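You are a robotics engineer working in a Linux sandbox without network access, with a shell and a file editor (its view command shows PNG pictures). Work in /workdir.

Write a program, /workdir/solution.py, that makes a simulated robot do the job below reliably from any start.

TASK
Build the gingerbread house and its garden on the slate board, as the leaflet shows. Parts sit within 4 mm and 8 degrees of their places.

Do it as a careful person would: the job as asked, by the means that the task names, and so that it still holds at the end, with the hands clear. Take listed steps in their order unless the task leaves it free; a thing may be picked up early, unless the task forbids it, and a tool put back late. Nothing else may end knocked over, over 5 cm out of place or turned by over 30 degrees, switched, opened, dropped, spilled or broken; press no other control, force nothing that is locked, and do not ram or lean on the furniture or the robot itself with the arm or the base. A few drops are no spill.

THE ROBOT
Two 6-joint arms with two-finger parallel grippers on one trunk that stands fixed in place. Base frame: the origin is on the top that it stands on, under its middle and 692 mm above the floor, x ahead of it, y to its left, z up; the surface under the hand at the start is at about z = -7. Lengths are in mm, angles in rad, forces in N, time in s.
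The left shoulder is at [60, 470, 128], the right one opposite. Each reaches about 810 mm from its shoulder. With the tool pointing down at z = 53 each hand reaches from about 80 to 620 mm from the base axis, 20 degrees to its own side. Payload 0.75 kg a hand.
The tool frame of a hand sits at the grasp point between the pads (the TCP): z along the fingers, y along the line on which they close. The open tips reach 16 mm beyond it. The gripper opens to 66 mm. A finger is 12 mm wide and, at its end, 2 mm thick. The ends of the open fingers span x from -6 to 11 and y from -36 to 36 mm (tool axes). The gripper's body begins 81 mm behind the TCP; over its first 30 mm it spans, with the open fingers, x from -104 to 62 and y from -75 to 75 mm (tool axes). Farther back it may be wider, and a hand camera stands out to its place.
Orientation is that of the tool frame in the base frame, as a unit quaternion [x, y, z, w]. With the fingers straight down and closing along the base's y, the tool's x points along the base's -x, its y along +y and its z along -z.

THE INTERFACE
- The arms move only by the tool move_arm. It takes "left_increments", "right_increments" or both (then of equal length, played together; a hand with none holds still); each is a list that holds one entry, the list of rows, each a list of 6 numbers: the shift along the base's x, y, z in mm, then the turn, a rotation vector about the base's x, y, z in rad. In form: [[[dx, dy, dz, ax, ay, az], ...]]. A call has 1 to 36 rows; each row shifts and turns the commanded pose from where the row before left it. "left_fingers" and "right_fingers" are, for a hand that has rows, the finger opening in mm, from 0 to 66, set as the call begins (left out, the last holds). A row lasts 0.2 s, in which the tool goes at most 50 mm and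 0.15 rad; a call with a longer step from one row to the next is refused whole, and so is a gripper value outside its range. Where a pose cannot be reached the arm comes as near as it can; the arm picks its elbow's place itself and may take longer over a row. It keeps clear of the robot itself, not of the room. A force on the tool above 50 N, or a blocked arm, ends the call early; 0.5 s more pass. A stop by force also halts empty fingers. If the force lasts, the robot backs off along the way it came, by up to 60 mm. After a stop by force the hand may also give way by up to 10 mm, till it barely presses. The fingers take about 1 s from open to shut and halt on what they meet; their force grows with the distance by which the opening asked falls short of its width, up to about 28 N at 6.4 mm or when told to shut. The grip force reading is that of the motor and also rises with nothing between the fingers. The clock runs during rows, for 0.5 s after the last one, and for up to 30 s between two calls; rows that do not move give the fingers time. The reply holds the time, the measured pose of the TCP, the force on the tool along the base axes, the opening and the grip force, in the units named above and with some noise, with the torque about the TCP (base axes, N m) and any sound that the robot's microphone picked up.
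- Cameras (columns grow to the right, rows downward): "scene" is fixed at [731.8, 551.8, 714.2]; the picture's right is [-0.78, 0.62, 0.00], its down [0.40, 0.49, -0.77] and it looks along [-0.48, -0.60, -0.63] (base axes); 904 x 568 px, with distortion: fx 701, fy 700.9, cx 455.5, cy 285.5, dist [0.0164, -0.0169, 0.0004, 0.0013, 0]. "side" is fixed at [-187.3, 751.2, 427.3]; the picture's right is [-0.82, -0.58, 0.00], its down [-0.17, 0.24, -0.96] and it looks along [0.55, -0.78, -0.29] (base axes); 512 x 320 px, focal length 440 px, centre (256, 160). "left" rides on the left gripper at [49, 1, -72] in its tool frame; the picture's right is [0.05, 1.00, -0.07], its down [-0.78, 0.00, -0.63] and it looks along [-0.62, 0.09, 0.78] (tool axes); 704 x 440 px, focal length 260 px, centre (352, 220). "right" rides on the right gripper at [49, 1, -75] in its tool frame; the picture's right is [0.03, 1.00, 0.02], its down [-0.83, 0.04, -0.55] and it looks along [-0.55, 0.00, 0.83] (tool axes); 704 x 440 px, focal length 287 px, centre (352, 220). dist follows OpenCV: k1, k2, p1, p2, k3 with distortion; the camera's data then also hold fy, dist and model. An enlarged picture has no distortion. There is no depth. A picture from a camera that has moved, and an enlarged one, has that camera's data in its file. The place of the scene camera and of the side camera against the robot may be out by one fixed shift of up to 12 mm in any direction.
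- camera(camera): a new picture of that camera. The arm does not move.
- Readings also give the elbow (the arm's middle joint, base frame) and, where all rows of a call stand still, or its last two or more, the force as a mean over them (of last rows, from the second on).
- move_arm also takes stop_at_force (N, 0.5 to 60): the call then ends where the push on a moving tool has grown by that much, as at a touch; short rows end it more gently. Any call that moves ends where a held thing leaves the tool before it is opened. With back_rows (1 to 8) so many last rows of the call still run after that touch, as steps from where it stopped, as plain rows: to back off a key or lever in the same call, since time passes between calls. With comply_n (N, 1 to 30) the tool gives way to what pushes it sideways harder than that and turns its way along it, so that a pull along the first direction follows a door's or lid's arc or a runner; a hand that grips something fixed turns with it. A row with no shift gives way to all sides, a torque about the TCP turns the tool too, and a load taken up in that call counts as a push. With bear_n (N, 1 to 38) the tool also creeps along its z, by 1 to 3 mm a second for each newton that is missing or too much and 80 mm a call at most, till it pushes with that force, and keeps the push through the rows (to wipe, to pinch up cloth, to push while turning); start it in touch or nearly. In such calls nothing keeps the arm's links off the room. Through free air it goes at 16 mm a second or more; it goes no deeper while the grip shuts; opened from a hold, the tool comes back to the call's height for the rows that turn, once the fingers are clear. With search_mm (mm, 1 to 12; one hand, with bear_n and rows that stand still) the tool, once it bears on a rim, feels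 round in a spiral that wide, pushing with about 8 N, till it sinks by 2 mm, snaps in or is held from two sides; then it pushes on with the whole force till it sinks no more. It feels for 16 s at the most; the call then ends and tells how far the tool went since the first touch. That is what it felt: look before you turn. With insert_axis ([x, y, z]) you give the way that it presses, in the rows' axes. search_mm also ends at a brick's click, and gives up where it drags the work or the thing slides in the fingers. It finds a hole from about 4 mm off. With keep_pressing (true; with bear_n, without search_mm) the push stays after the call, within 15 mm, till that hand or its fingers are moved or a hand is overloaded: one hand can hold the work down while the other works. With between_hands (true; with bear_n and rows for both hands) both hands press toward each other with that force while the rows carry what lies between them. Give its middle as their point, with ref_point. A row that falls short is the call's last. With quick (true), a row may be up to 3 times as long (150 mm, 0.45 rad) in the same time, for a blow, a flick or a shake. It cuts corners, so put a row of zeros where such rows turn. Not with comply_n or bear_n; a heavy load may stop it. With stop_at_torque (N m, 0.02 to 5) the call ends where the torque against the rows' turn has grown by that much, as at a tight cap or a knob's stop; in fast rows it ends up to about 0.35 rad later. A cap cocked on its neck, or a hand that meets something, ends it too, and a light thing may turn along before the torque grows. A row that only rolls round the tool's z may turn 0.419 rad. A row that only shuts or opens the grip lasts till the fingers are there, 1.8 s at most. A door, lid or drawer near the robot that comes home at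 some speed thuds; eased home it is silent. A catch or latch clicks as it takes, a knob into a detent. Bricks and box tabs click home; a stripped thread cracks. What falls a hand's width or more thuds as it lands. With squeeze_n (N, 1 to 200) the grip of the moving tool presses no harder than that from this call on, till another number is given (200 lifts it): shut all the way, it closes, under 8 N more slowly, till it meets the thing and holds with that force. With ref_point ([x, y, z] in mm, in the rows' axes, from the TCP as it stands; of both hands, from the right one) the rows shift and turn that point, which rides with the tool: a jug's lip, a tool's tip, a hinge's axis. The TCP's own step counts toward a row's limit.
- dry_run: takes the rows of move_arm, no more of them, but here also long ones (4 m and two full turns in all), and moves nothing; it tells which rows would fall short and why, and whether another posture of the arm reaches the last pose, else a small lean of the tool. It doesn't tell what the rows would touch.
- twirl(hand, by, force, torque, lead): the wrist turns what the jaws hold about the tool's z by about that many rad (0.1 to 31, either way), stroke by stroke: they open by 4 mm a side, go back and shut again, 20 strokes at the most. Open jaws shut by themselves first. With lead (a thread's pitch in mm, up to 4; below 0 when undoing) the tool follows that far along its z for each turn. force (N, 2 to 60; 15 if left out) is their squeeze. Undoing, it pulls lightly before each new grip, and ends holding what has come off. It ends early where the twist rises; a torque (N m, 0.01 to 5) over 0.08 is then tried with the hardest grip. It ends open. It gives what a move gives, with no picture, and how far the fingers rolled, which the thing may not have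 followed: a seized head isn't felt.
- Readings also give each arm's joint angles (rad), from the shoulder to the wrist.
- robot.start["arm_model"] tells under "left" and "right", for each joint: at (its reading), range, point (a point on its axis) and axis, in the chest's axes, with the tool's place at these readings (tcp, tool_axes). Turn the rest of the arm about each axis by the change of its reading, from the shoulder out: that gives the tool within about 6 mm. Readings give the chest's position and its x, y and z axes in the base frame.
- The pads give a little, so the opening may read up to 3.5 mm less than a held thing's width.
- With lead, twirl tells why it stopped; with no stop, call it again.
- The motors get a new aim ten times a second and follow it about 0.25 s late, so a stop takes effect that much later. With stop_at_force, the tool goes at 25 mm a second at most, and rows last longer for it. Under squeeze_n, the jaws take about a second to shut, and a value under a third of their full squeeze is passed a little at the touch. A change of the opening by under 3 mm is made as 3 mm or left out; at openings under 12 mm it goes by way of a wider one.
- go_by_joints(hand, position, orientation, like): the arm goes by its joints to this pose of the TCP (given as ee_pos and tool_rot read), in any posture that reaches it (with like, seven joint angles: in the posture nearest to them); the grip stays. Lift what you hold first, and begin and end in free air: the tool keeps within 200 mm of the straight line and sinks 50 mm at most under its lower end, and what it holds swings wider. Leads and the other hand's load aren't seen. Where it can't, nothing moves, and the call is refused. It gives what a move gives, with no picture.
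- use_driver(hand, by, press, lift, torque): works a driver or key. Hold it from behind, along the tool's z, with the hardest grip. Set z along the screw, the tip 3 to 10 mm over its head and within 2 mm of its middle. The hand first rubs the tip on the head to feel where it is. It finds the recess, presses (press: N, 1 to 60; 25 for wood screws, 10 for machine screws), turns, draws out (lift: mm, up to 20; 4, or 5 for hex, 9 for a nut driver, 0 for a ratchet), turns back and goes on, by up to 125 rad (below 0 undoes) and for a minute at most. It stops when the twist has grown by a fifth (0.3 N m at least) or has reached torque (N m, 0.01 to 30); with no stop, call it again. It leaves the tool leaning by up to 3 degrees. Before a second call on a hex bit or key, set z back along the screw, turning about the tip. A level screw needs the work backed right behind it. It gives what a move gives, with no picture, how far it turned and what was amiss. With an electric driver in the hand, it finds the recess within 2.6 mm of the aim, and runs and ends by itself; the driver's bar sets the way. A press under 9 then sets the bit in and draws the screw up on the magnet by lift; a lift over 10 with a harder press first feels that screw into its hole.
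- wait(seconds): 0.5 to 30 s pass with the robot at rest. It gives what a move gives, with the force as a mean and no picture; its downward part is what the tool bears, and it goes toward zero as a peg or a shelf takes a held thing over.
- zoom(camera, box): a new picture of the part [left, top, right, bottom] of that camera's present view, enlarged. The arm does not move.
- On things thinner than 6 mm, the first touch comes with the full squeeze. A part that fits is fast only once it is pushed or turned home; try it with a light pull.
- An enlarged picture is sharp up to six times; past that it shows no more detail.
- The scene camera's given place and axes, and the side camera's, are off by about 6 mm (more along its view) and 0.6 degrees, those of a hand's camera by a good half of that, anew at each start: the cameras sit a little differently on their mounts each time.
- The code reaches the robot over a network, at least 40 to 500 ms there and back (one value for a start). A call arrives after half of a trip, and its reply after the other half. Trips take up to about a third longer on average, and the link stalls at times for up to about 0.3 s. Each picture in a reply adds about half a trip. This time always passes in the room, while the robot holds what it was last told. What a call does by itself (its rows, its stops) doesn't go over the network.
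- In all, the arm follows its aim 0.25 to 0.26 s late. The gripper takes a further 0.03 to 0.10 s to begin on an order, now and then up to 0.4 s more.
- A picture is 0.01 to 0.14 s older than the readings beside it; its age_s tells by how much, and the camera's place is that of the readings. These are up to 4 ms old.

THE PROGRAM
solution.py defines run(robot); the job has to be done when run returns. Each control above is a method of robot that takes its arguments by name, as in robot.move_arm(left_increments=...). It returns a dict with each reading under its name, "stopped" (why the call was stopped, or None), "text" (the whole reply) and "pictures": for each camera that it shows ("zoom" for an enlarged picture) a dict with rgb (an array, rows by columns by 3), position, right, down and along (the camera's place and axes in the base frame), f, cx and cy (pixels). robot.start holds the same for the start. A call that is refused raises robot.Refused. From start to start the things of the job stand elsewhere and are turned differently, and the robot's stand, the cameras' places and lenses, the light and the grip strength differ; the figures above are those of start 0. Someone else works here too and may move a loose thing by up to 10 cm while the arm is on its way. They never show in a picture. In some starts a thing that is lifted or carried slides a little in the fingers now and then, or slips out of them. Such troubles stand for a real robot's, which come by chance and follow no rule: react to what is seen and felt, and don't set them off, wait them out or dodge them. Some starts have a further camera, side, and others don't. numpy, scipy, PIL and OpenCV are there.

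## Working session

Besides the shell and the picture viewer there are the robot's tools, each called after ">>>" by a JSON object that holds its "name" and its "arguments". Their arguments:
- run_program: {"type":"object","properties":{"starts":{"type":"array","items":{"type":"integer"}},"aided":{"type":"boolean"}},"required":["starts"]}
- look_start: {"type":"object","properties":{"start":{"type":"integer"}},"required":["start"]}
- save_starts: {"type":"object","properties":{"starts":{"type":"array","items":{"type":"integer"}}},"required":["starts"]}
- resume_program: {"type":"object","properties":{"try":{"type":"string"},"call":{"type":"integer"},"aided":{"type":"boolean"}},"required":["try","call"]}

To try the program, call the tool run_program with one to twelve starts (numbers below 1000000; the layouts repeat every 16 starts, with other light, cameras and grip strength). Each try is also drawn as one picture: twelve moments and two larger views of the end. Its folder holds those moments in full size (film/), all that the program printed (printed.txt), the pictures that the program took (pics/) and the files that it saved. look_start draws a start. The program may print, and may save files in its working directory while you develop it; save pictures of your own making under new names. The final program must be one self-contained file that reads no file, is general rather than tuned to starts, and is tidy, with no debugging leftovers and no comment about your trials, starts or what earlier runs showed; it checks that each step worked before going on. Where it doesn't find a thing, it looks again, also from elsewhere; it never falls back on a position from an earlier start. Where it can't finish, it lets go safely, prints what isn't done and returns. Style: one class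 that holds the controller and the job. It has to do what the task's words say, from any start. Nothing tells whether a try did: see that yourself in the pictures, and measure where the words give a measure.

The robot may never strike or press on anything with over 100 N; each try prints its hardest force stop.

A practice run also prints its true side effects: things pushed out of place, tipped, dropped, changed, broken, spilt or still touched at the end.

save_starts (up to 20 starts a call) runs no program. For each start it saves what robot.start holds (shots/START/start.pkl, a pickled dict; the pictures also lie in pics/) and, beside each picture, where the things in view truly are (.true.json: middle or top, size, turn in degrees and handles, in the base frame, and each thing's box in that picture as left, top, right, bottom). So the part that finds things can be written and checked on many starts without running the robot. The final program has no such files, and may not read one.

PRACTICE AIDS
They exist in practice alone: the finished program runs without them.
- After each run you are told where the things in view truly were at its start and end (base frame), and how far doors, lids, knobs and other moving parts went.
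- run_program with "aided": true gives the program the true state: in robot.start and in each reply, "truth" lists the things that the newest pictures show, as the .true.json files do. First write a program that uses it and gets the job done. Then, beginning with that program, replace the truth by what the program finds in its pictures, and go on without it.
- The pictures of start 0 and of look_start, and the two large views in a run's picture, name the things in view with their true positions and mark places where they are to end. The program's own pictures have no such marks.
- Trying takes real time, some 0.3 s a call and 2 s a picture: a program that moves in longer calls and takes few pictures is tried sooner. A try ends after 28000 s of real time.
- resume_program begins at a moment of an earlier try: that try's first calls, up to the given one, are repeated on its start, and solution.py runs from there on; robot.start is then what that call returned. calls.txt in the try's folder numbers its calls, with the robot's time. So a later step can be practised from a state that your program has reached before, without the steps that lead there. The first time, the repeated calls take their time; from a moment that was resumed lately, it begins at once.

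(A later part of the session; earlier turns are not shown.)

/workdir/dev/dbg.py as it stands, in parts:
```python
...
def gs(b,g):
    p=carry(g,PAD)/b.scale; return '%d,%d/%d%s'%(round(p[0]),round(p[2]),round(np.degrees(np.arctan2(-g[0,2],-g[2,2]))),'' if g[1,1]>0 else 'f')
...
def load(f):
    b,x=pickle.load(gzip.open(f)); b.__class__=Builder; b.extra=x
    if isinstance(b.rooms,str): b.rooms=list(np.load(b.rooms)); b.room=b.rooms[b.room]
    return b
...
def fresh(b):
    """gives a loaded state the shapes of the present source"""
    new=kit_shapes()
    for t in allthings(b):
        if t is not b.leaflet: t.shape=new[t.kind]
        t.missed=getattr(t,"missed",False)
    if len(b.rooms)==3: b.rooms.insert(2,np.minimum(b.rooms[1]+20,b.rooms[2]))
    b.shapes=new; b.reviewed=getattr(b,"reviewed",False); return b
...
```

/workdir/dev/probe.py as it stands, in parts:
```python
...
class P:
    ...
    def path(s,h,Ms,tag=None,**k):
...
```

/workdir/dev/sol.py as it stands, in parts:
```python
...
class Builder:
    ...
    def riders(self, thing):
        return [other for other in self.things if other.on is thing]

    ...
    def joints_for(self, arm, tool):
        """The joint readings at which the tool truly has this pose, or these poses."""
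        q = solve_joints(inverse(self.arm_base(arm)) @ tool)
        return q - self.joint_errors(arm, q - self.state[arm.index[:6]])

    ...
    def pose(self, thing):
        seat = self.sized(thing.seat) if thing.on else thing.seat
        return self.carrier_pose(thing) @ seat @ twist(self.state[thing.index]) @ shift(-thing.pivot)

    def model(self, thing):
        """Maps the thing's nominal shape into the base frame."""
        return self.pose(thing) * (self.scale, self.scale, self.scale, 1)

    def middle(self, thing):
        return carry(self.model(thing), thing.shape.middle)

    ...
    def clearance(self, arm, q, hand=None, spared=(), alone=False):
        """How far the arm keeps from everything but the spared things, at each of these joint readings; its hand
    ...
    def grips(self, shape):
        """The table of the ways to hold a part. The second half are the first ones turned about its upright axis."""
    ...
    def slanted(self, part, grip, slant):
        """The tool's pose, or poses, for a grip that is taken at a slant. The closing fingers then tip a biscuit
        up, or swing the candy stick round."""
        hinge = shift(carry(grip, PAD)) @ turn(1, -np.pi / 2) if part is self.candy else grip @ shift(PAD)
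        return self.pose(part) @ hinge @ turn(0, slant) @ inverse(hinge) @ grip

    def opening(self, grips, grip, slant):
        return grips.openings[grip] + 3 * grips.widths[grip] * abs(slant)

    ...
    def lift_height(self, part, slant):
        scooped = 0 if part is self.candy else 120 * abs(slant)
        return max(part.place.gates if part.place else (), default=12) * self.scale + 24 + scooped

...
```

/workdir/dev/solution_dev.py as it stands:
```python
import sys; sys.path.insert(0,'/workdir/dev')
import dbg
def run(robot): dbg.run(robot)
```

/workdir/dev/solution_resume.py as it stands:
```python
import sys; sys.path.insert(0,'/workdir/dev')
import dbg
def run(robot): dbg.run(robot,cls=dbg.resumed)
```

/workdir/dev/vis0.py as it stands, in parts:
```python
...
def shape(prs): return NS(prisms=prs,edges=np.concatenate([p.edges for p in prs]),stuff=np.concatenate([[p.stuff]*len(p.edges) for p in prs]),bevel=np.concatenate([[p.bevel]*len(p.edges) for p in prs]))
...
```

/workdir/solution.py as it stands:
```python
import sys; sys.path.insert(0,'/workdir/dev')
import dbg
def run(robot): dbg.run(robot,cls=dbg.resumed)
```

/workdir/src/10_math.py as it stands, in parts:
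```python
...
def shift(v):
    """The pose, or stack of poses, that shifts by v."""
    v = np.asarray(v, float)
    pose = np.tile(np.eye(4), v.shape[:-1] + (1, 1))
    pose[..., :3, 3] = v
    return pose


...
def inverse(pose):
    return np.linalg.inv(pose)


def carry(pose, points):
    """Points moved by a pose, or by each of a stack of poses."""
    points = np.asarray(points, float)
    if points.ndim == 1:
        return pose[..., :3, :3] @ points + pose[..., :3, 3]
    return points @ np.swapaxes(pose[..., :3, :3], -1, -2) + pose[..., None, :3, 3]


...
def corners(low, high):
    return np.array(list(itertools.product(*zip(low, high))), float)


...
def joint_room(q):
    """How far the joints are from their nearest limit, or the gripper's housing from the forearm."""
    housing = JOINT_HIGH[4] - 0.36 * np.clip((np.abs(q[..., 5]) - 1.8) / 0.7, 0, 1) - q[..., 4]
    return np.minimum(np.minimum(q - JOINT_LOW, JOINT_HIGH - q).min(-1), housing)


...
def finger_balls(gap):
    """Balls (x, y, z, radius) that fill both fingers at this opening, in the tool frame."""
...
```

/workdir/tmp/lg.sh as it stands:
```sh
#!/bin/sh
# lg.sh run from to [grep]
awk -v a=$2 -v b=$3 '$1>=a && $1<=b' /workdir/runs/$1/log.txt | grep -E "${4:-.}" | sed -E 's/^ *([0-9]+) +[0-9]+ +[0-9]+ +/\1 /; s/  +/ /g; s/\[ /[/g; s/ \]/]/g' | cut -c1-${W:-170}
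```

>>> {"name": "resume_program", "arguments": {"try": "033_start181", "call": 685, "aided": true}}

```text
start 181: the program ran to its end; ended at 863 s after 87 calls; force stops 0; side effects: none; picture: runs/045_start181/film.png
truly, at the start (base frame, mm): slate board middle [301.0, -78.0, 4.0], turned -73.0 degrees; gingerbread side wall middle [129.0, 252.0, 48.0], turned 80.0 degrees; gingerbread side wall middle [170.0, 245.0, 48.0], turned 80.0 degrees; gingerbread gable middle [294.0, 223.0, 74.0], turned 80.0 degrees; gingerbread gable middle [335.0, 216.0, 74.0], turned 80.0 degrees; gingerbread lower tree half middle [350.0, -330.0, 50.0], turned 95.0 degrees; gingerbread lower tree half middle [466.0, -319.0, 50.0], turned -85.0 degrees; gingerbread upper tree half middle [428.0, -323.0, 50.0], turned 95.0 degrees; gingerbread upper tree half middle [389.0, -326.0, 50.0], turned -85.0 degrees; gingerbread fence middle [234.0, -340.0, 28.0], turned 95.0 degrees; gingerbread fence middle [273.0, -337.0, 28.0], turned 95.0 degrees; gingerbread toadstool middle [311.0, -316.0, 32.0], turned 95.0 degrees; gingerbread roof panel middle [211.0, 238.0, 52.0], turned 80.0 degrees; gingerbread roof panel middle [252.0, 231.0, 52.0], turned 80.0 degrees; candy stick middle [127.0, -272.0, 1.0], turned -8.0 degrees; narrow biscuit rack middle [350.0, -330.0, 9.0], turned -85.0 degrees
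truly, at the end (base frame, mm): slate board middle [301.0, -78.0, 4.0], turned -73.0 degrees; gingerbread side wall middle [324.0, -22.0, 44.0], turned 17.0 degrees; gingerbread side wall middle [351.0, -111.0, 44.0], turned 17.0 degrees; gingerbread gable middle [386.0, -51.0, 71.0], turned 107.0 degrees; gingerbread gable middle [289.0, -81.0, 71.0], turned 107.0 degrees; gingerbread lower tree half middle [284.0, -196.0, 46.0], turned 107.0 degrees; gingerbread lower tree half middle [221.0, 9.0, 46.0], turned 107.0 degrees; gingerbread upper tree half middle [284.0, -196.0, 46.0], turned 18.0 degrees; gingerbread upper tree half middle [221.0, 9.0, 46.0], turned 17.0 degrees; gingerbread fence middle [181.0, -45.0, 24.0], turned 107.0 degrees; gingerbread fence middle [220.0, -172.0, 24.0], turned 107.0 degrees; gingerbread toadstool middle [231.0, -57.0, 28.0], turned -72.0 degrees; gingerbread roof panel middle [327.0, -35.0, 108.0], turned 17.0 degrees; gingerbread roof panel middle [347.0, -98.0, 108.0], turned -163.0 degrees; candy stick middle [338.0, -66.0, 143.0], turned 17.0 degrees; hob cream bottle middle [381.0, -458.0, 110.0], turned 82.0 degrees
87 All parts are in their places.
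real 100 cpu 20 open 0
```

```bash
cd /workdir; rm -rf dev/src_045; cp -r src dev/src_045; cp dev/solution_dev.py solution.py; sh tmp/lg.sh 044_start175 0 22 | cut -c1-130; python3 tmp/g9.py; df -h . | tail -1
```

```text
0 RESUMED /workdir/runs/036_start175/log.txt 202
0 PLAN candy stick -> candy 15.3 room 0 r0,10/0fS-25 l50,10/60 end 6 0
1 travel right 28 gap 66.0 q [0.8 0.14 2.23 -0.35 1.61 1.46]
2 fuse ri91 | ca:144/0.92/0.7
3 set_fingers right 1 gap 39.9
4 travel right 27 gap 39.9 q [-0.46 -0.44 2.63 0.04 0.93 2.38]
5 fuse ri87 | ca:127/0.88/0.5
6 grasp r [-0.6 1.9 -10.3] left [-0.4 -0.2 -0.1 0.1 0.1 -0.] P 0.2
7 grasp r [-0.4 -0.2 -20.1] left [-0. -0.7 0.3 -0. 0.1 -0.1] P 0.7
8 settle r [-0. -0.7 -3.7] left [1.2 -0.9 0.8 -0.1 0. -0.3] P 0.4
9 pressure_after r [1.2 -0.8 -2.7] left [-1. -0.1 0.4 0.1 0.4 -0.3] P 0.6
10 pressure_after r [-1. -0.1 -1.1] left [-0.3 0.1 -0.2 0.4 0.1 0.3] P -0.5
11 pressure_after r [-0.3 0.1 -1.7] left [-1. -0.1 0.2 0.3 0. 0.3] P -0.2
12 pressure_after r [-0.9 -0.1 -1.3] left [-0.6 -0.2 0.9 0.4 0.2 0.3] P -0.0
13 set_fingers right 1 gap 11.2
14 set_fingers right 1 gap 11.2
15 grasp r [0. 0. 6.] left [1.1 -1. 2.6 -0.3 -0.3 -0.] P -11.9
16 grasp r [1.1 -1. 32.9] left [0.4 -0.2 2.1 -0.1 -0.3 0.1] P -11.7
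17 travel right 19 gap 11.2 q [0.8 0.12 1.58 0.07 1.11 2.34]
18 travel left 15 gap 65.7 q [-1.47 0.43 1.53 1.6 0.93 2.59]
19 fuse le56 | ca*:115/0.57/1.9
20 set_fingers left 1 gap 24.1
22 travel left 50 gap 24.1 q [-0.93 0.39 1.23 -0.44 0.87 -2.23]
tmp/fallen03.gz none | way None none 2 0s
tmp/fallen06.gz none | way [ 0. 40.  0.] roof >roof  6.0 room 0 l58,77/20fS-40 end 1 3 15s
tmp/fallen12.gz none | way [ -0. -40.   0.] roof >roof  7.0 room 1 l-58,77/-10S40 end 1 3 6s
tmp/fallen15.gz none | way [ 20. -35.   0.] roof >roof  6.1 room 1 l58,77/20S40 end 1 3 15s
tmp/fallen26.gz none | way [ 22. -13.   0.] roof >roof  7.8 room 1 l-60,44/-90S40 end 1 3 10s
tmp/fallen30.gz none | way [-40.   0.   0.] roof >roof  5.3 room 1 l0,80/-10fS40 end 1 4 16s
175 roof >roof  9.1 room 1 l-58,77/20fS-55 end 1 | way [-48. -27.   0.] roof >roof  8.6 room 1 l-58,77/20fS-55 end 1 3 11s
/dev/vda        252G   29G   53G  36% /
```

```bash
cd /workdir && cat > tmp/h5.py <<'E'
import sys; sys.path[:0]=['/workdir/dev','/workdir/tmp']
from g9 import *
b=pickle.load(gzip.open('tmp/fallen03.gz')); p=b.parts[b.extra]; fresh(b); b.room=b.rooms[1]
r=b.racks[0]; np.set_printoptions(precision=2)
print(inverse(b.pose(r))@b.pose(p), carry(inverse(b.pose(r))@b.model(p),corners(p.shape.low,p.shape.high)).round())
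print([(t.kind[:4],carry(inverse(b.pose(r)),b.middle(t)).round()) for t in b.riders(r)])
G=b.grips(p.shape); R=[]
for arm in b.arms:
  for sl in SLANTS:
    T=b.slanted(p,G.poses,sl); fb=finger_balls(b.opening(G,0,sl))
    for g,t in enumerate(T):
        q=b.joints_for(arm,np.array([t,t@shift(-STANDOFF*Z),shift(b.lift_height(p,sl)*Z)@t])); jr=joint_room(q).min()
        if jr<0: continue
        a,c=b.clearance(arm,q,G.fingers[g],[p],True).min(),b.clearance(arm,q[:2],fb,[],True).min()
        R.append((min(a,c),a,c,np.degrees(sl),arm.name,gs(b,G.poses[g]),round(jr,2),t[2,2].round(2)))
for r in sorted(R,key=lambda r:-r[0])[:12]: print('%.1f %.1f %.1f %.0f'%r[:4],*r[4:])
E
python3 tmp/h5.py; cp dev/solution_resume.py solution.py; mv runs/036_start175/log.txt runs/036_start175/log_.txt
```

```text
[[  1.    -0.01  -0.01   1.08]
 [  0.     0.83  -0.56 112.24]
 [  0.01   0.56   0.83  26.91]
 [  0.     0.     0.     1.  ]] [[-70. 110.  24.]
 [-71.  59.  99.]
 [-70. 115.  28.]
 [-71.  64. 102.]
 [ 73. 110.  26.]
 [ 72.  59. 100.]
 [ 72. 115.  29.]
 [ 72.  65. 104.]]
[('gabl', array([  -0., -110.,   83.])), ('gabl', array([ -0., -66.,  83.])), ('side', array([ 0., 22., 55.])), ('roof', array([ 0., 65., 59.]))]
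0.5 1.6 0.5 40 left -60,44/-90 0.2 -0.35
-0.0 2.1 -0.0 55 left -60,44/-80 0.01 -0.54
-0.0 2.8 -0.0 25 left -60,44/-90 0.29 -0.23
-0.0 4.4 -0.0 -40 left -60,44/-80f 0.22 -0.46
-0.2 4.1 -0.2 40 left -60,44/-80 0.23 -0.46
-0.5 -0.5 4.4 -40 left -30,80/0f 0.12 -0.99
-0.5 -0.5 4.4 40 left -30,80/0 0.12 -0.99
-0.6 -0.6 4.4 -40 left 0,80/0f 0.13 -0.99
-0.6 -0.6 4.4 40 left 0,80/0 0.13 -0.99
-0.8 -0.8 4.4 -40 left 30,80/0f 0.15 -0.99
-0.8 -0.8 4.4 40 left 30,80/0 0.16 -0.99
-1.0 3.3 -1.0 -40 left -60,44/-70f 0.24 -0.57
```

>>> {"name": "resume_program", "arguments": {"try": "033_start175", "call": 695, "aided": true}}

```text
start 175: the program ran to its end; ended at 1254 s after 275 calls; force stops 0; side effects: none; picture: runs/046_start175/film.png
truly, at the start (base frame, mm): slate board middle [318.0, 66.0, 0.0], turned -6.0 degrees; gingerbread side wall middle [403.0, 369.0, 46.0], turned 106.0 degrees; gingerbread side wall middle [445.0, 381.0, 46.0], turned 106.0 degrees; gingerbread gable middle [488.0, 393.0, 74.0], turned 106.0 degrees; gingerbread gable middle [530.0, 405.0, 74.0], turned 106.0 degrees; gingerbread lower tree half middle [379.0, -215.0, 48.0], turned -84.0 degrees; gingerbread lower tree half middle [339.0, -220.0, 48.0], turned -84.0 degrees; gingerbread upper tree half middle [298.0, -224.0, 48.0], turned -84.0 degrees; gingerbread upper tree half middle [257.0, -229.0, 48.0], turned -84.0 degrees; gingerbread fence middle [135.0, -243.0, 25.0], turned 96.0 degrees; gingerbread fence middle [176.0, -238.0, 25.0], turned 96.0 degrees; gingerbread toadstool middle [217.0, -233.0, 29.0], turned 97.0 degrees; gingerbread roof panel middle [318.0, 345.0, 50.0], turned 106.0 degrees; gingerbread roof panel middle [361.0, 357.0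, 50.0], turned 106.0 degrees; candy stick middle [250.0, -454.0, -3.0], turned 31.0 degrees; narrow biscuit rack middle [257.0, -229.0, 5.0], turned -84.0 degrees
truly, at the end (base frame, mm): slate board middle [318.0, 66.0, 0.0], turned -6.0 degrees; gingerbread side wall middle [371.0, 102.0, 42.0], turned -96.0 degrees; gingerbread side wall middle [274.0, 113.0, 42.0], turned 84.0 degrees; gingerbread gable middle [328.0, 160.0, 70.0], turned 174.0 degrees; gingerbread gable middle [317.0, 55.0, 70.0], turned 174.0 degrees; gingerbread lower tree half middle [201.0, 25.0, 44.0], turned 174.0 degrees; gingerbread lower tree half middle [425.0, 2.0, 44.0], turned 174.0 degrees; gingerbread upper tree half middle [425.0, 3.0, 44.0], turned -96.0 degrees; gingerbread upper tree half middle [201.0, 26.0, 44.0], turned -96.0 degrees; gingerbread fence middle [376.0, -50.0, 21.0], turned 174.0 degrees; gingerbread fence middle [238.0, -36.0, 21.0], turned 174.0 degrees; gingerbread toadstool middle [270.0, 8.0, 25.0], turned 174.0 degrees; gingerbread roof panel middle [288.0, 110.0, 109.0], turned -96.0 degrees; gingerbread roof panel middle [357.0, 103.0, 109.0], turned 84.0 degrees; candy stick middle [323.0, 107.0, 146.0], turned -96.0 degrees; stick rest middle [224.0, -368.0, 5.0], turned 92.0 degrees
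78 no roof panel could be got at
133 no roof panel could be got at
275 All parts are in their places.
real 486 cpu 183 open 0
```

```bash
cd /workdir && sh tmp/lg.sh 046_start175 0 280 'PLAN|TOLD|FALLEN|HALT|DONE|JUMP'; sh tmp/lg.sh 046_start175 64 78 | cut -c1-120;  sh tmp/lg.sh 046_start175 174 195 | cut -c1-120
```

```text
63 FALLEN roof panel True [394. 325.3 32.3] tilt 90
78 TOLD Trouble: no roof panel could be got at
119 FALLEN roof panel True [377.6 313.4 32.3] tilt 90
133 TOLD Trouble: no roof panel could be got at
177 FALLEN roof panel True [355.6 297.1 32.4] tilt 90
177 PLAN roof panel -> roof 10.1 room 0 l58,77/10S55 end 1 14
216 DONE roof panel [0.8 0. 0.3 -0.1 0.1 -0.1] misfit 0.23
216 PLAN candy stick -> candy 4.6 room 0 r30,10/40 end 6 0
262 DONE candy stick [0. -0.1 0.5 0.1 -0.1 0.] misfit 0.14
275 TOLD All parts are in their places.
64 travel left 29 gap 66.0 q [-0.44 0.13 1.92 0.07 1.07 0.53]
65 set_fingers left 1 gap 0.0
66 draw_out l [-2.5 2.3 -30.8] left [1.1 -0.4 0.1 -0. 0.9 0.] P -0.0
67 pressure_after l [1.1 -0.4 -2.4] left [0.2 0. 1.5 -0.3 0.3 0.] P 0.9
68 pressure_after l [0.2 0. -1.] left [0.1 0.1 -0.4 -0.3 0.1 0.1] P 0.5
69 pressure_after l [0.1 0.1 -2.9] left [-0.8 0.5 -0.7 -0.2 0.4 0.1] P 1.4
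70 pressure_after l [-0.8 0.5 -3.2] left [-0.5 0.4 -2.7 -0.2 0.4 0.1] P 7.0
71 pressure_after l [-0.5 0.4 -2.7] left [-0.5 0.4 -2.7 -0.2 0.4 0.1] P 8.5
72 draw_out l [-8.4 -4.2 -2.7] left [-2.5 -0.2 -2.6 -0.1 0.8 0.] P -7.2
73 draw_out l [-10.4 -4.8 -2.6] left [-2.6 0.3 -2.8 -0.2 0.7 0.1] P -8.1
74 draw_out l [-10.6 -4.3 -2.8] left [-1.7 -0.4 -2.9 -0.3 0.6 0.] P -8.8
75 draw_out l [-9.6 -4.9 -2.9] left [-2.6 -0.7 -2.7 -0.3 0.7 -0.1] P -7.4
76 draw_out l [-10.5 -5.3 -2.7] left [-1.8 0.2 -3. -0.3 0.7 -0.1] P -7.8
77 draw_out l [-9.8 -4.4 -3.] left [-4.8 0.7 -3. -0.2 1. 0.1] P -5.0
78 draw_out l [0. 0. 42.] left [-0.6 0.5 -0.3 -0. 0.4 0.2] P -9.1
78 TOLD Trouble: no roof panel could be got at
177 fuse sc83 ri94 le66 si75 | bo:328/0.93/0.1 wi:1068/0.71/0.2
177 fuse le97 le90 le90 sc98 ri0 le82 si88 | ro:1365/0.91/0.4
177 FALLEN roof panel True [355.6 297.1 32.4] tilt 90
177 SURVEY leaflet [33.5 96.7] rest True candy [249.5 -454. -4.8] {'scene': np.True_, 'side': np.True_}
177 PLAN roof panel -> roof 10.1 room 0 l58,77/10S55 end 1 14
178 travel left 3 gap 66.0 q [-0.48 0.18 1.64 0. 1.51 2.85]
179 fuse le87 | si:12/0.00/0.0 bo:39/0.97/0.0 wi:131/0.93/0.1 ro:280/0.84/0.1
180 set_fingers left 1 gap 35.0
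181 travel left 19 gap 35.0 q [-1.15 0.01 2.3 0.92 0.85 -0.37]
182 fuse le94 | si:7/0.71/0.0 si:15/0.87/0.1 bo:23/1.00/0.0 wi:118/0.90/0.0 ro:163/1.00/0.1
183 grasp l [3.4 0.3 -6.8] left [1.2 1.2 -1.2 -0. 0.8 0.2] P 0.6
184 grasp l [14.7 3.4 -20.9] left [1.7 0.3 0.9 -0.1 -0.1 -0.2] P -0.1
185 settle l [6.2 1. -5.7] left [0.1 -1.1 -0.2 -0.4 -0.1 0.] P 1.4
186 set_fingers left 1 gap 26.1
187 set_fingers left 1 gap 25.7
188 grasp l [0. 0. 6.] left [-2.4 0.7 -2.8 0.1 0.3 0.2] P -6.7
189 GRIP roof panel steer (20.1, 11.9) (5.9, 11.8) z 114
189 grasp l [-2.4 0.7 142.6] left [0.2 -0.4 -0.3 0.1 0.2 -0.2] P -9.8
190 travel left 25 gap 5.9 q [-0.68 0.33 1.39 -0.4 1.82 -2.25]
191 travel right 12 gap 65.3 q [1.27 0.41 1.02 -0.19 1.24 -2.15]
195 fuse sc81 ri88 le83 si90 | ro*:451/0.92/6.1 to:84/0.89/0.4 lo:113/0.86/0.5 up:144/0.98/0.4 si:240/0.73/0.4 ga:242/0.
```

```bash
cd /workdir; cp dev/solution_dev.py solution.py; ls dev/SMOKE 2>/dev/null
```

```text
(no output)
```

>>> {"name": "run_program", "arguments": {"starts": [182,183,184,185,186,187,188,189,190,191], "aided": true}}

```text
start 182: the program ran to its end; ended at 757 s after 718 calls; force stops 0; side effects: none; picture: runs/047_start182/film.png
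truly, at the start (base frame, mm): slate board middle [233.0, 16.0, -1.0], turned -87.0 degrees; gingerbread side wall middle [230.0, 277.0, 41.0], turned -82.0 degrees; gingerbread side wall middle [270.0, 283.0, 41.0], turned 98.0 degrees; gingerbread gable middle [310.0, 288.0, 67.0], turned 98.0 degrees; gingerbread gable middle [150.0, 266.0, 67.0], turned -82.0 degrees; gingerbread lower tree half middle [309.0, -231.0, 43.0], turned 99.0 degrees; gingerbread lower tree half middle [346.0, -225.0, 43.0], turned 99.0 degrees; gingerbread upper tree half middle [383.0, -218.0, 43.0], turned 99.0 degrees; gingerbread upper tree half middle [420.0, -212.0, 43.0], turned 99.0 degrees; gingerbread fence middle [198.0, -249.0, 22.0], turned 99.0 degrees; gingerbread fence middle [235.0, -243.0, 22.0], turned 99.0 degrees; gingerbread toadstool middle [272.0, -237.0, 25.0], turned 99.0 degrees; gingerbread roof panel middle [351.0, 294.0, 45.0], turned 98.0 degrees; gingerbread roof panel middle [190.0, 272.0, 45.0], turned 98.0 degrees; candy stick middle [306.0, -312.0, -4.0], turned -180.0 degrees; pepper mill middle [493.0, 177.0, 74.0], turned -29.0 degrees
truly, at the end (base frame, mm): slate board middle [233.0, 16.0, -1.0], turned -87.0 degrees; gingerbread side wall middle [268.0, 63.0, 37.0], turned -177.0 degrees; gingerbread side wall middle [273.0, -27.0, 37.0], turned 3.0 degrees; gingerbread gable middle [221.0, 15.0, 63.0], turned 93.0 degrees; gingerbread gable middle [320.0, 20.0, 63.0], turned 93.0 degrees; gingerbread lower tree half middle [189.0, -90.0, 39.0], turned 93.0 degrees; gingerbread lower tree half middle [178.0, 117.0, 39.0], turned 94.0 degrees; gingerbread upper tree half middle [179.0, 117.0, 39.0], turned -176.0 degrees; gingerbread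 upper tree half middle [189.0, -89.0, 39.0], turned -177.0 degrees; gingerbread fence middle [127.0, 74.0, 18.0], turned -87.0 degrees; gingerbread fence middle [135.0, -54.0, 18.0], turned 93.0 degrees; gingerbread toadstool middle [173.0, 53.0, 22.0], turned 93.0 degrees; gingerbread roof panel middle [271.0, -14.0, 99.0], turned -177.0 degrees; gingerbread roof panel middle [268.0, 50.0, 99.0], turned 3.0 degrees; candy stick middle [271.0, 18.0, 133.0], turned 3.0 degrees; wide biscuit rack middle [250.0, 280.0, 3.0], turned -82.0 degrees
718 All parts are in their places.
real 921 cpu 97 open 0

start 183: the program ran to its end; ended at 868 s after 800 calls; force stops 0; side effects: none; picture: runs/047_start183/film.png
truly, at the start (base frame, mm): slate board middle [298.0, -59.0, 5.0], turned 175.0 degrees; gingerbread side wall middle [273.0, 297.0, 48.0], turned 73.0 degrees; gingerbread side wall middle [390.0, 260.0, 48.0], turned 73.0 degrees; gingerbread gable middle [429.0, 248.0, 74.0], turned 73.0 degrees; gingerbread gable middle [468.0, 236.0, 74.0], turned 73.0 degrees; gingerbread lower tree half middle [450.0, -314.0, 50.0], turned 72.0 degrees; gingerbread lower tree half middle [413.0, -303.0, 50.0], turned 72.0 degrees; gingerbread upper tree half middle [377.0, -291.0, 50.0], turned 72.0 degrees; gingerbread upper tree half middle [486.0, -326.0, 50.0], turned 72.0 degrees; gingerbread fence middle [268.0, -257.0, 29.0], turned 72.0 degrees; gingerbread fence middle [304.0, -268.0, 29.0], turned 72.0 degrees; gingerbread toadstool middle [341.0, -280.0, 32.0], turned 72.0 degrees; gingerbread roof panel middle [351.0, 272.0, 52.0], turned 73.0 degrees; gingerbread roof panel middle [312.0, 285.0, 52.0], turned 73.0 degrees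; candy stick middle [143.0, -289.0, 2.0], turned 31.0 degrees; narrow biscuit rack middle [377.0, -291.0, 10.0], turned -108.0 degrees
truly, at the end (base frame, mm): slate board middle [298.0, -59.0, 5.0], turned 175.0 degrees; gingerbread side wall middle [249.0, -93.0, 44.0], turned -95.0 degrees; gingerbread side wall middle [340.0, -100.0, 44.0], turned -95.0 degrees; gingerbread gable middle [299.0, -48.0, 70.0], turned -5.0 degrees; gingerbread gable middle [291.0, -146.0, 70.0], turned 175.0 degrees; gingerbread lower tree half middle [406.0, -19.0, 46.0], turned -5.0 degrees; gingerbread lower tree half middle [198.0, -1.0, 46.0], turned -5.0 degrees; gingerbread upper tree half middle [198.0, -1.0, 46.0], turned 85.0 degrees; gingerbread upper tree half middle [406.0, -18.0, 46.0], turned 85.0 degrees; gingerbread fence middle [242.0, 49.0, 25.0], turned 175.0 degrees; gingerbread fence middle [371.0, 38.0, 25.0], turned 175.0 degrees; gingerbread toadstool middle [343.0, -4.0, 28.0], turned -6.0 degrees; gingerbread roof panel middle [262.0, -94.0, 107.0], turned -95.0 degrees; gingerbread roof panel middle [327.0, -100.0, 107.0], turned -95.0 degrees; candy stick middle [295.0, -97.0, 141.0], turned 85.0 degrees; pepper mill middle [347.0, 458.0, 89.0], turned -110.0 degrees
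515 the gable stuck
590 the gable is not where it was
800 All parts are in their places.
real 1079 cpu 99 open 0

start 184: the program ran to its end; ended at 846 s after 775 calls; force stops 0; side effects: none; picture: runs/047_start184/film.png
truly, at the start (base frame, mm): slate board middle [431.0, 82.0, 1.0], turned -94.0 degrees; gingerbread side wall middle [370.0, 395.0, 47.0], turned -112.0 degrees; gingerbread side wall middle [329.0, 411.0, 47.0], turned -112.0 degrees; gingerbread gable middle [411.0, 379.0, 75.0], turned 68.0 degrees; gingerbread gable middle [452.0, 363.0, 75.0], turned 68.0 degrees; gingerbread lower tree half middle [453.0, -176.0, 49.0], turned -89.0 degrees; gingerbread lower tree half middle [412.0, -177.0, 49.0], turned 91.0 degrees; gingerbread upper tree half middle [371.0, -178.0, 49.0], turned -89.0 degrees; gingerbread upper tree half middle [494.0, -175.0, 49.0], turned 92.0 degrees; gingerbread fence middle [249.0, -181.0, 27.0], turned 91.0 degrees; gingerbread fence middle [290.0, -180.0, 27.0], turned 91.0 degrees; gingerbread toadstool middle [330.0, -179.0, 30.0], turned 91.0 degrees; gingerbread roof panel middle [288.0, 428.0, 51.0], turned -112.0 degrees; gingerbread roof panel middle [247.0, 444.0, 51.0], turned -112.0 degrees; candy stick middle [153.0, -81.0, -2.0], turned 71.0 degrees; narrow biscuit rack middle [371.0, -178.0, 6.0], turned -89.0 degrees
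truly, at the end (base frame, mm): slate board middle [432.0, 83.0, 1.0], turned -94.0 degrees; gingerbread side wall middle [469.0, 31.0, 43.0], turned -4.0 degrees; gingerbread side wall middle [476.0, 129.0, 43.0], turned -4.0 degrees; gingerbread gable middle [526.0, 76.0, 71.0], turned 86.0 degrees; gingerbread gable middle [419.0, 84.0, 71.0], turned -94.0 degrees; gingerbread lower tree half middle [371.0, -26.0, 45.0], turned -94.0 degrees; gingerbread lower tree half middle [387.0, 200.0, 45.0], turned -94.0 degrees; gingerbread upper tree half middle [372.0, -26.0, 45.0], turned 176.0 degrees; gingerbread upper tree half middle [387.0, 200.0, 45.0], turned 176.0 degrees; gingerbread fence middle [317.0, 22.0, 22.0], turned 86.0 degrees; gingerbread fence middle [326.0, 160.0, 22.0], turned 86.0 degrees; gingerbread toadstool middle [372.0, 131.0, 26.0], turned 85.0 degrees; gingerbread roof panel middle [470.0, 45.0, 110.0], turned 176.0 degrees; gingerbread roof panel middle [475.0, 115.0, 110.0], turned -4.0 degrees; candy stick middle [474.0, 80.0, 147.0], turned 176.0 degrees; stick rest middle [341.0, -349.0, 3.0], turned -82.0 degrees
280 an arm was stopped: out of reach
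285 an arm was stopped: out of reach
775 All parts are in their places.
real 1015 cpu 97 open 0

start 185: the program ran to its end; ended at 992 s after 738 calls; force stops 0; side effects: none; picture: runs/047_start185/film.png
truly, at the start (base frame, mm): slate board middle [256.0, -51.0, 1.0], turned 162.0 degrees; gingerbread side wall middle [319.0, 283.0, 46.0], turned -87.0 degrees; gingerbread side wall middle [276.0, 281.0, 46.0], turned -87.0 degrees; gingerbread gable middle [362.0, 285.0, 73.0], turned 93.0 degrees; gingerbread gable middle [406.0, 287.0, 73.0], turned 93.0 degrees; gingerbread lower tree half middle [590.0, -303.0, 48.0], turned -84.0 degrees; gingerbread lower tree half middle [550.0, -308.0, 48.0], turned -84.0 degrees; gingerbread upper tree half middle [470.0, -316.0, 48.0], turned 96.0 degrees; gingerbread upper tree half middle [510.0, -312.0, 48.0], turned 96.0 degrees; gingerbread fence middle [349.0, -330.0, 26.0], turned 96.0 degrees; gingerbread fence middle [389.0, -325.0, 26.0], turned 96.0 degrees; gingerbread toadstool middle [429.0, -321.0, 29.0], turned 96.0 degrees; gingerbread roof panel middle [189.0, 278.0, 50.0], turned 93.0 degrees; gingerbread roof panel middle [232.0, 279.0, 50.0], turned 93.0 degrees; candy stick middle [296.0, -387.0, -3.0], turned 87.0 degrees; wide biscuit rack middle [297.0, 282.0, 5.0], turned -87.0 degrees
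truly, at the end (base frame, mm): slate board middle [256.0, -51.0, 1.0], turned 162.0 degrees; gingerbread side wall middle [289.0, -105.0, 42.0], turned 73.0 degrees; gingerbread side wall middle [197.0, -76.0, 42.0], turned 73.0 degrees; gingerbread gable middle [228.0, -140.0, 69.0], turned 163.0 degrees; gingerbread gable middle [259.0, -40.0, 69.0], turned 162.0 degrees; gingerbread lower tree half middle [377.0, -34.0, 44.0], turned 162.0 degrees; gingerbread lower tree half middle [165.0, 33.0, 44.0], turned -17.0 degrees; gingerbread upper tree half middle [378.0, -34.0, 44.0], turned 73.0 degrees; gingerbread upper tree half middle [166.0, 33.0, 44.0], turned 73.0 degrees; gingerbread fence middle [353.0, 33.0, 22.0], turned -18.0 degrees; gingerbread fence middle [223.0, 73.0, 22.0], turned -18.0 degrees; gingerbread toadstool middle [314.0, -4.0, 25.0], turned 162.0 degrees; gingerbread roof panel middle [210.0, -79.0, 108.0], turned -107.0 degrees; gingerbread roof panel middle [276.0, -101.0, 108.0], turned -107.0 degrees; candy stick middle [243.0, -90.0, 145.0], turned 73.0 degrees; wide biscuit rack middle [297.0, 282.0, 5.0], turned -87.0 degrees
738 All parts are in their places.
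real 1124 cpu 89 open 0

start 186: the program ran to its end; ended at 769 s after 719 calls; force stops 0; side effects: none; picture: runs/047_start186/film.png
truly, at the start (base frame, mm): slate board middle [335.0, -4.0, 0.0], turned -174.0 degrees; gingerbread side wall middle [311.0, -316.0, 47.0], turned 108.0 degrees; gingerbread side wall middle [353.0, -302.0, 47.0], turned -72.0 degrees; gingerbread gable middle [481.0, -262.0, 75.0], turned 108.0 degrees; gingerbread gable middle [523.0, -248.0, 75.0], turned 108.0 degrees; gingerbread lower tree half middle [269.0, 314.0, 49.0], turned 94.0 degrees; gingerbread lower tree half middle [310.0, 317.0, 49.0], turned 94.0 degrees; gingerbread upper tree half middle [351.0, 319.0, 49.0], turned 94.0 degrees; gingerbread upper tree half middle [393.0, 322.0, 49.0], turned 94.0 degrees; gingerbread fence middle [144.0, 306.0, 26.0], turned 94.0 degrees; gingerbread fence middle [186.0, 308.0, 26.0], turned 94.0 degrees; gingerbread toadstool middle [227.0, 311.0, 29.0], turned -83.0 degrees; gingerbread roof panel middle [396.0, -289.0, 51.0], turned 108.0 degrees; gingerbread roof panel middle [438.0, -275.0, 51.0], turned -72.0 degrees; candy stick middle [281.0, -454.0, -3.0], turned 17.0 degrees; narrow biscuit rack middle [269.0, 314.0, 5.0], turned -86.0 degrees
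truly, at the end (base frame, mm): slate board middle [335.0, -4.0, 0.0], turned -174.0 degrees; gingerbread side wall middle [290.0, -50.0, 42.0], turned -84.0 degrees; gingerbread side wall middle [389.0, -40.0, 42.0], turned 96.0 degrees; gingerbread gable middle [345.0, -98.0, 71.0], turned 6.0 degrees; gingerbread gable middle [334.0, 9.0, 71.0], turned 6.0 degrees; gingerbread lower tree half middle [444.0, 62.0, 44.0], turned 6.0 degrees; gingerbread lower tree half middle [217.0, 38.0, 44.0], turned 6.0 degrees; gingerbread upper tree half middle [217.0, 38.0, 44.0], turned 96.0 degrees; gingerbread upper tree half middle [444.0, 61.0, 44.0], turned -84.0 degrees; gingerbread fence middle [395.0, 115.0, 22.0], turned 6.0 degrees; gingerbread fence middle [254.0, 101.0, 22.0], turned 6.0 degrees; gingerbread toadstool middle [372.0, 65.0, 25.0], turned -174.0 degrees; gingerbread roof panel middle [375.0, -42.0, 111.0], turned -84.0 degrees; gingerbread roof panel middle [304.0, -50.0, 111.0], turned -84.0 degrees; candy stick middle [339.0, -44.0, 148.0], turned 96.0 degrees; narrow biscuit rack middle [265.0, 314.0, 5.0], turned -86.0 degrees
719 All parts are in their places.
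real 943 cpu 88 open 0

start 187: the program ran to its end; ended at 926 s after 818 calls; force stops 0; side effects: none; picture: runs/047_start187/film.png
truly, at the start (base frame, mm): slate board middle [279.0, -49.0, 9.0], turned -100.0 degrees; gingerbread side wall middle [185.0, 270.0, 53.0], turned 85.0 degrees; gingerbread side wall middle [227.0, 266.0, 53.0], turned 85.0 degrees; gingerbread gable middle [353.0, 255.0, 80.0], turned 85.0 degrees; gingerbread gable middle [395.0, 251.0, 80.0], turned 85.0 degrees; gingerbread lower tree half middle [386.0, -337.0, 55.0], turned 77.0 degrees; gingerbread lower tree half middle [349.0, -328.0, 55.0], turned 76.0 degrees; gingerbread upper tree half middle [424.0, -347.0, 55.0], turned 76.0 degrees; gingerbread upper tree half middle [311.0, -318.0, 55.0], turned 76.0 degrees; gingerbread fence middle [197.0, -289.0, 33.0], turned 76.0 degrees; gingerbread fence middle [235.0, -299.0, 33.0], turned 76.0 degrees; gingerbread toadstool middle [273.0, -309.0, 36.0], turned 76.0 degrees; gingerbread roof panel middle [269.0, 262.0, 57.0], turned 85.0 degrees; gingerbread roof panel middle [311.0, 259.0, 57.0], turned 85.0 degrees; candy stick middle [395.0, -460.0, 6.0], turned -63.0 degrees; wide biscuit rack middle [290.0, 261.0, 14.0], turned -95.0 degrees
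truly, at the end (base frame, mm): slate board middle [279.0, -49.0, 9.0], turned -99.0 degrees; gingerbread side wall middle [310.0, -101.0, 49.0], turned 170.0 degrees; gingerbread side wall middle [326.0, -9.0, 49.0], turned -10.0 degrees; gingerbread gable middle [368.0, -63.0, 76.0], turned 80.0 degrees; gingerbread gable middle [268.0, -46.0, 76.0], turned 80.0 degrees; gingerbread lower tree half middle [247.0, 66.0, 51.0], turned -100.0 degrees; gingerbread lower tree half middle [212.0, -147.0, 51.0], turned 80.0 degrees; gingerbread upper tree half middle [248.0, 66.0, 51.0], turned 170.0 degrees; gingerbread upper tree half middle [212.0, -146.0, 51.0], turned 170.0 degrees; gingerbread fence middle [186.0, 34.0, 29.0], turned 81.0 degrees; gingerbread fence middle [164.0, -97.0, 29.0], turned 81.0 degrees; gingerbread toadstool middle [226.0, 2.0, 33.0], turned -99.0 degrees; gingerbread roof panel middle [323.0, -22.0, 113.0], turned -10.0 degrees; gingerbread roof panel middle [313.0, -88.0, 113.0], turned -10.0 degrees; candy stick middle [316.0, -55.0, 148.0], turned 170.0 degrees; narrow biscuit rack middle [309.0, -318.0, 14.0], turned -104.0 degrees
389 an arm was stopped: stopped in row 5 (left hand): the held t
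449 the fingers missed the side wall
818 All parts are in their places.
real 1063 cpu 114 open 0

start 188: the program ran to its end; ended at 878 s after 786 calls; force stops 0; side effects: none; picture: runs/047_start188/film.png
truly, at the start (base frame, mm): slate board middle [204.0, 60.0, 1.0], turned 178.0 degrees; gingerbread side wall middle [373.0, 277.0, 43.0], turned 106.0 degrees; gingerbread side wall middle [412.0, 288.0, 43.0], turned 106.0 degrees; gingerbread gable middle [528.0, 321.0, 69.0], turned 106.0 degrees; gingerbread gable middle [566.0, 331.0, 69.0], turned 106.0 degrees; gingerbread lower tree half middle [219.0, -159.0, 45.0], turned 97.0 degrees; gingerbread lower tree half middle [256.0, -155.0, 45.0], turned 97.0 degrees; gingerbread upper tree half middle [293.0, -150.0, 45.0], turned 97.0 degrees; gingerbread upper tree half middle [330.0, -146.0, 45.0], turned 97.0 degrees; gingerbread fence middle [108.0, -173.0, 24.0], turned 97.0 degrees; gingerbread fence middle [145.0, -168.0, 24.0], turned 97.0 degrees; gingerbread toadstool middle [182.0, -164.0, 28.0], turned 97.0 degrees; gingerbread roof panel middle [450.0, 299.0, 47.0], turned 106.0 degrees; gingerbread roof panel middle [489.0, 310.0, 47.0], turned 106.0 degrees; candy stick middle [201.0, -305.0, -2.0], turned 14.0 degrees; narrow biscuit rack middle [219.0, -159.0, 6.0], turned -83.0 degrees
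truly, at the end (base frame, mm): slate board middle [204.0, 60.0, 1.0], turned 178.0 degrees; gingerbread side wall middle [158.0, 25.0, 39.0], turned 88.0 degrees; gingerbread side wall middle [247.0, 21.0, 39.0], turned 88.0 degrees; gingerbread gable middle [204.0, 71.0, 65.0], turned 178.0 degrees; gingerbread gable middle [200.0, -25.0, 65.0], turned 178.0 degrees; gingerbread lower tree half middle [308.0, 105.0, 41.0], turned 178.0 degrees; gingerbread lower tree half middle [103.0, 112.0, 41.0], turned -2.0 degrees; gingerbread upper tree half middle [308.0, 105.0, 41.0], turned 88.0 degrees; gingerbread upper tree half middle [103.0, 113.0, 41.0], turned 88.0 degrees; gingerbread fence middle [144.0, 162.0, 21.0], turned 178.0 degrees; gingerbread fence middle [272.0, 158.0, 21.0], turned 178.0 degrees; gingerbread toadstool middle [245.0, 115.0, 24.0], turned 178.0 degrees; gingerbread roof panel middle [234.0, 20.0, 100.0], turned 88.0 degrees; gingerbread roof panel middle [171.0, 25.0, 100.0], turned 88.0 degrees; candy stick middle [202.0, 23.0, 134.0], turned 88.0 degrees; stick rest middle [160.0, -270.0, 6.0], turned -69.0 degrees
153 a part that was in its place has shifted
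178 a part that was in its place has shifted
786 All parts are in their places.
real 1039 cpu 95 open 0

start 189: the program ran to its end; ended at 983 s after 799 calls; force stops 0; side effects: none; picture: runs/047_start189/film.png
truly, at the start (base frame, mm): slate board middle [221.0, 67.0, 1.0], turned -173.0 degrees; gingerbread side wall middle [281.0, 387.0, 46.0], turned 79.0 degrees; gingerbread side wall middle [366.0, 371.0, 46.0], turned -101.0 degrees; gingerbread gable middle [451.0, 355.0, 74.0], turned 79.0 degrees; gingerbread gable middle [494.0, 347.0, 74.0], turned 79.0 degrees; gingerbread lower tree half middle [556.0, -201.0, 48.0], turned -79.0 degrees; gingerbread lower tree half middle [516.0, -209.0, 48.0], turned 101.0 degrees; gingerbread upper tree half middle [476.0, -217.0, 48.0], turned 101.0 degrees; gingerbread upper tree half middle [437.0, -224.0, 48.0], turned -79.0 degrees; gingerbread fence middle [318.0, -247.0, 26.0], turned 101.0 degrees; gingerbread fence middle [358.0, -239.0, 26.0], turned 101.0 degrees; gingerbread toadstool middle [397.0, -232.0, 29.0], turned 101.0 degrees; gingerbread roof panel middle [323.0, 379.0, 50.0], turned -101.0 degrees; gingerbread roof panel middle [408.0, 363.0, 50.0], turned 79.0 degrees; candy stick middle [218.0, -89.0, 3.0], turned -138.0 degrees; narrow biscuit rack middle [437.0, -224.0, 6.0], turned -79.0 degrees
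truly, at the end (base frame, mm): slate board middle [221.0, 67.0, 1.0], turned -173.0 degrees; gingerbread side wall middle [178.0, 22.0, 42.0], turned 97.0 degrees; gingerbread side wall middle [274.0, 34.0, 42.0], turned 97.0 degrees; gingerbread gable middle [219.0, 80.0, 70.0], turned 7.0 degrees; gingerbread gable middle [232.0, -24.0, 70.0], turned -173.0 degrees; gingerbread lower tree half middle [324.0, 133.0, 44.0], turned -173.0 degrees; gingerbread lower tree half middle [104.0, 105.0, 44.0], turned 7.0 degrees; gingerbread upper tree half middle [324.0, 133.0, 44.0], turned 97.0 degrees; gingerbread upper tree half middle [104.0, 105.0, 44.0], turned -82.0 degrees; gingerbread fence middle [275.0, 184.0, 22.0], turned -173.0 degrees; gingerbread fence middle [140.0, 167.0, 22.0], turned -173.0 degrees; gingerbread toadstool middle [255.0, 135.0, 25.0], turned -172.0 degrees; gingerbread roof panel middle [192.0, 22.0, 108.0], turned 97.0 degrees; gingerbread roof panel middle [260.0, 32.0, 108.0], turned -83.0 degrees; candy stick middle [226.0, 28.0, 145.0], turned -83.0 degrees; stick rest middle [327.0, -382.0, 3.0], turned -126.0 degrees
799 All parts are in their places.
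real 1053 cpu 92 open 0

start 190: the program ran to its end; ended at 832 s after 777 calls; force stops 0; side effects: none; picture: runs/047_start190/film.png
truly, at the start (base frame, mm): slate board middle [249.0, 94.0, 2.0], turned -111.0 degrees; gingerbread side wall middle [243.0, 419.0, 47.0], turned 97.0 degrees; gingerbread side wall middle [286.0, 424.0, 47.0], turned 97.0 degrees; gingerbread gable middle [416.0, 441.0, 75.0], turned 97.0 degrees; gingerbread gable middle [373.0, 436.0, 75.0], turned -83.0 degrees; gingerbread lower tree half middle [376.0, -192.0, 49.0], turned 102.0 degrees; gingerbread lower tree half middle [297.0, -209.0, 49.0], turned -78.0 degrees; gingerbread upper tree half middle [336.0, -201.0, 49.0], turned -78.0 degrees; gingerbread upper tree half middle [416.0, -184.0, 49.0], turned 102.0 degrees; gingerbread fence middle [177.0, -235.0, 27.0], turned 102.0 degrees; gingerbread fence middle [217.0, -227.0, 27.0], turned 102.0 degrees; gingerbread toadstool middle [257.0, -218.0, 30.0], turned 102.0 degrees; gingerbread roof panel middle [330.0, 430.0, 51.0], turned -83.0 degrees; gingerbread roof panel middle [460.0, 447.0, 51.0], turned -83.0 degrees; candy stick middle [319.0, -379.0, -2.0], turned 6.0 degrees; narrow biscuit rack middle [297.0, -209.0, 7.0], turned -78.0 degrees
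truly, at the end (base frame, mm): slate board middle [249.0, 94.0, 2.0], turned -111.0 degrees; gingerbread side wall middle [269.0, 34.0, 43.0], turned -21.0 degrees; gingerbread side wall middle [304.0, 125.0, 43.0], turned -21.0 degrees; gingerbread gable middle [336.0, 61.0, 71.0], turned -111.0 degrees; gingerbread gable middle [237.0, 98.0, 71.0], turned 69.0 degrees; gingerbread lower tree half middle [240.0, 217.0, 45.0], turned 69.0 degrees; gingerbread lower tree half middle [161.0, 9.0, 45.0], turned -111.0 degrees; gingerbread upper tree half middle [161.0, 9.0, 45.0], turned -21.0 degrees; gingerbread upper tree half middle [240.0, 216.0, 45.0], turned 160.0 degrees; gingerbread fence middle [171.0, 197.0, 23.0], turned 69.0 degrees; gingerbread fence middle [122.0, 68.0, 23.0], turned -111.0 degrees; gingerbread toadstool middle [206.0, 157.0, 26.0], turned 69.0 degrees; gingerbread roof panel middle [274.0, 47.0, 110.0], turned -20.0 degrees; gingerbread roof panel middle [298.0, 112.0, 110.0], turned -20.0 degrees; candy stick middle [287.0, 79.0, 147.0], turned -20.0 degrees; stick rest middle [364.0, -321.0, 4.0], turned -89.0 degrees
336 the fingers did not get round the upper tree half
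777 All parts are in their places.
real 988 cpu 116 open 0

start 191: the program ran to its end; ended at 826 s after 772 calls; force stops 0; side effects: none; picture: runs/047_start191/film.png
truly, at the start (base frame, mm): slate board middle [318.0, 66.0, 0.0], turned -6.0 degrees; gingerbread side wall middle [403.0, 369.0, 46.0], turned 106.0 degrees; gingerbread side wall middle [445.0, 381.0, 46.0], turned 106.0 degrees; gingerbread gable middle [488.0, 393.0, 74.0], turned 106.0 degrees; gingerbread gable middle [530.0, 405.0, 74.0], turned 106.0 degrees; gingerbread lower tree half middle [379.0, -215.0, 48.0], turned -84.0 degrees; gingerbread lower tree half middle [339.0, -220.0, 48.0], turned -84.0 degrees; gingerbread upper tree half middle [298.0, -224.0, 48.0], turned -84.0 degrees; gingerbread upper tree half middle [257.0, -229.0, 48.0], turned -84.0 degrees; gingerbread fence middle [135.0, -243.0, 25.0], turned 96.0 degrees; gingerbread fence middle [176.0, -238.0, 25.0], turned 96.0 degrees; gingerbread toadstool middle [217.0, -233.0, 29.0], turned 97.0 degrees; gingerbread roof panel middle [318.0, 345.0, 50.0], turned 106.0 degrees; gingerbread roof panel middle [361.0, 357.0, 50.0], turned 106.0 degrees; candy stick middle [250.0, -454.0, -3.0], turned 31.0 degrees; narrow biscuit rack middle [257.0, -229.0, 5.0], turned -84.0 degrees
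truly, at the end (base frame, mm): slate board middle [319.0, 66.0, 0.0], turned -6.0 degrees; gingerbread side wall middle [274.0, 113.0, 42.0], turned -96.0 degrees; gingerbread side wall middle [372.0, 103.0, 42.0], turned 84.0 degrees; gingerbread gable middle [328.0, 161.0, 70.0], turned 174.0 degrees; gingerbread gable middle [317.0, 55.0, 70.0], turned 174.0 degrees; gingerbread lower tree half middle [201.0, 25.0, 44.0], turned 174.0 degrees; gingerbread lower tree half middle [425.0, 2.0, 44.0], turned 174.0 degrees; gingerbread upper tree half middle [425.0, 3.0, 44.0], turned 84.0 degrees; gingerbread upper tree half middle [202.0, 25.0, 44.0], turned -96.0 degrees; gingerbread fence middle [376.0, -51.0, 21.0], turned 174.0 degrees; gingerbread fence middle [239.0, -36.0, 21.0], turned 174.0 degrees; gingerbread toadstool middle [269.0, 8.0, 25.0], turned 174.0 degrees; gingerbread roof panel middle [287.0, 110.0, 109.0], turned 84.0 degrees; gingerbread roof panel middle [357.0, 103.0, 109.0], turned 84.0 degrees; candy stick middle [322.0, 107.0, 146.0], turned -96.0 degrees; stick rest middle [224.0, -368.0, 5.0], turned 92.0 degrees
381 an arm was stopped: stopped in row 8 (left hand): the held t
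469 the side wall has shifted, and left no room for the grip
772 All parts are in their places.
real 1015 cpu 115 open 0
```

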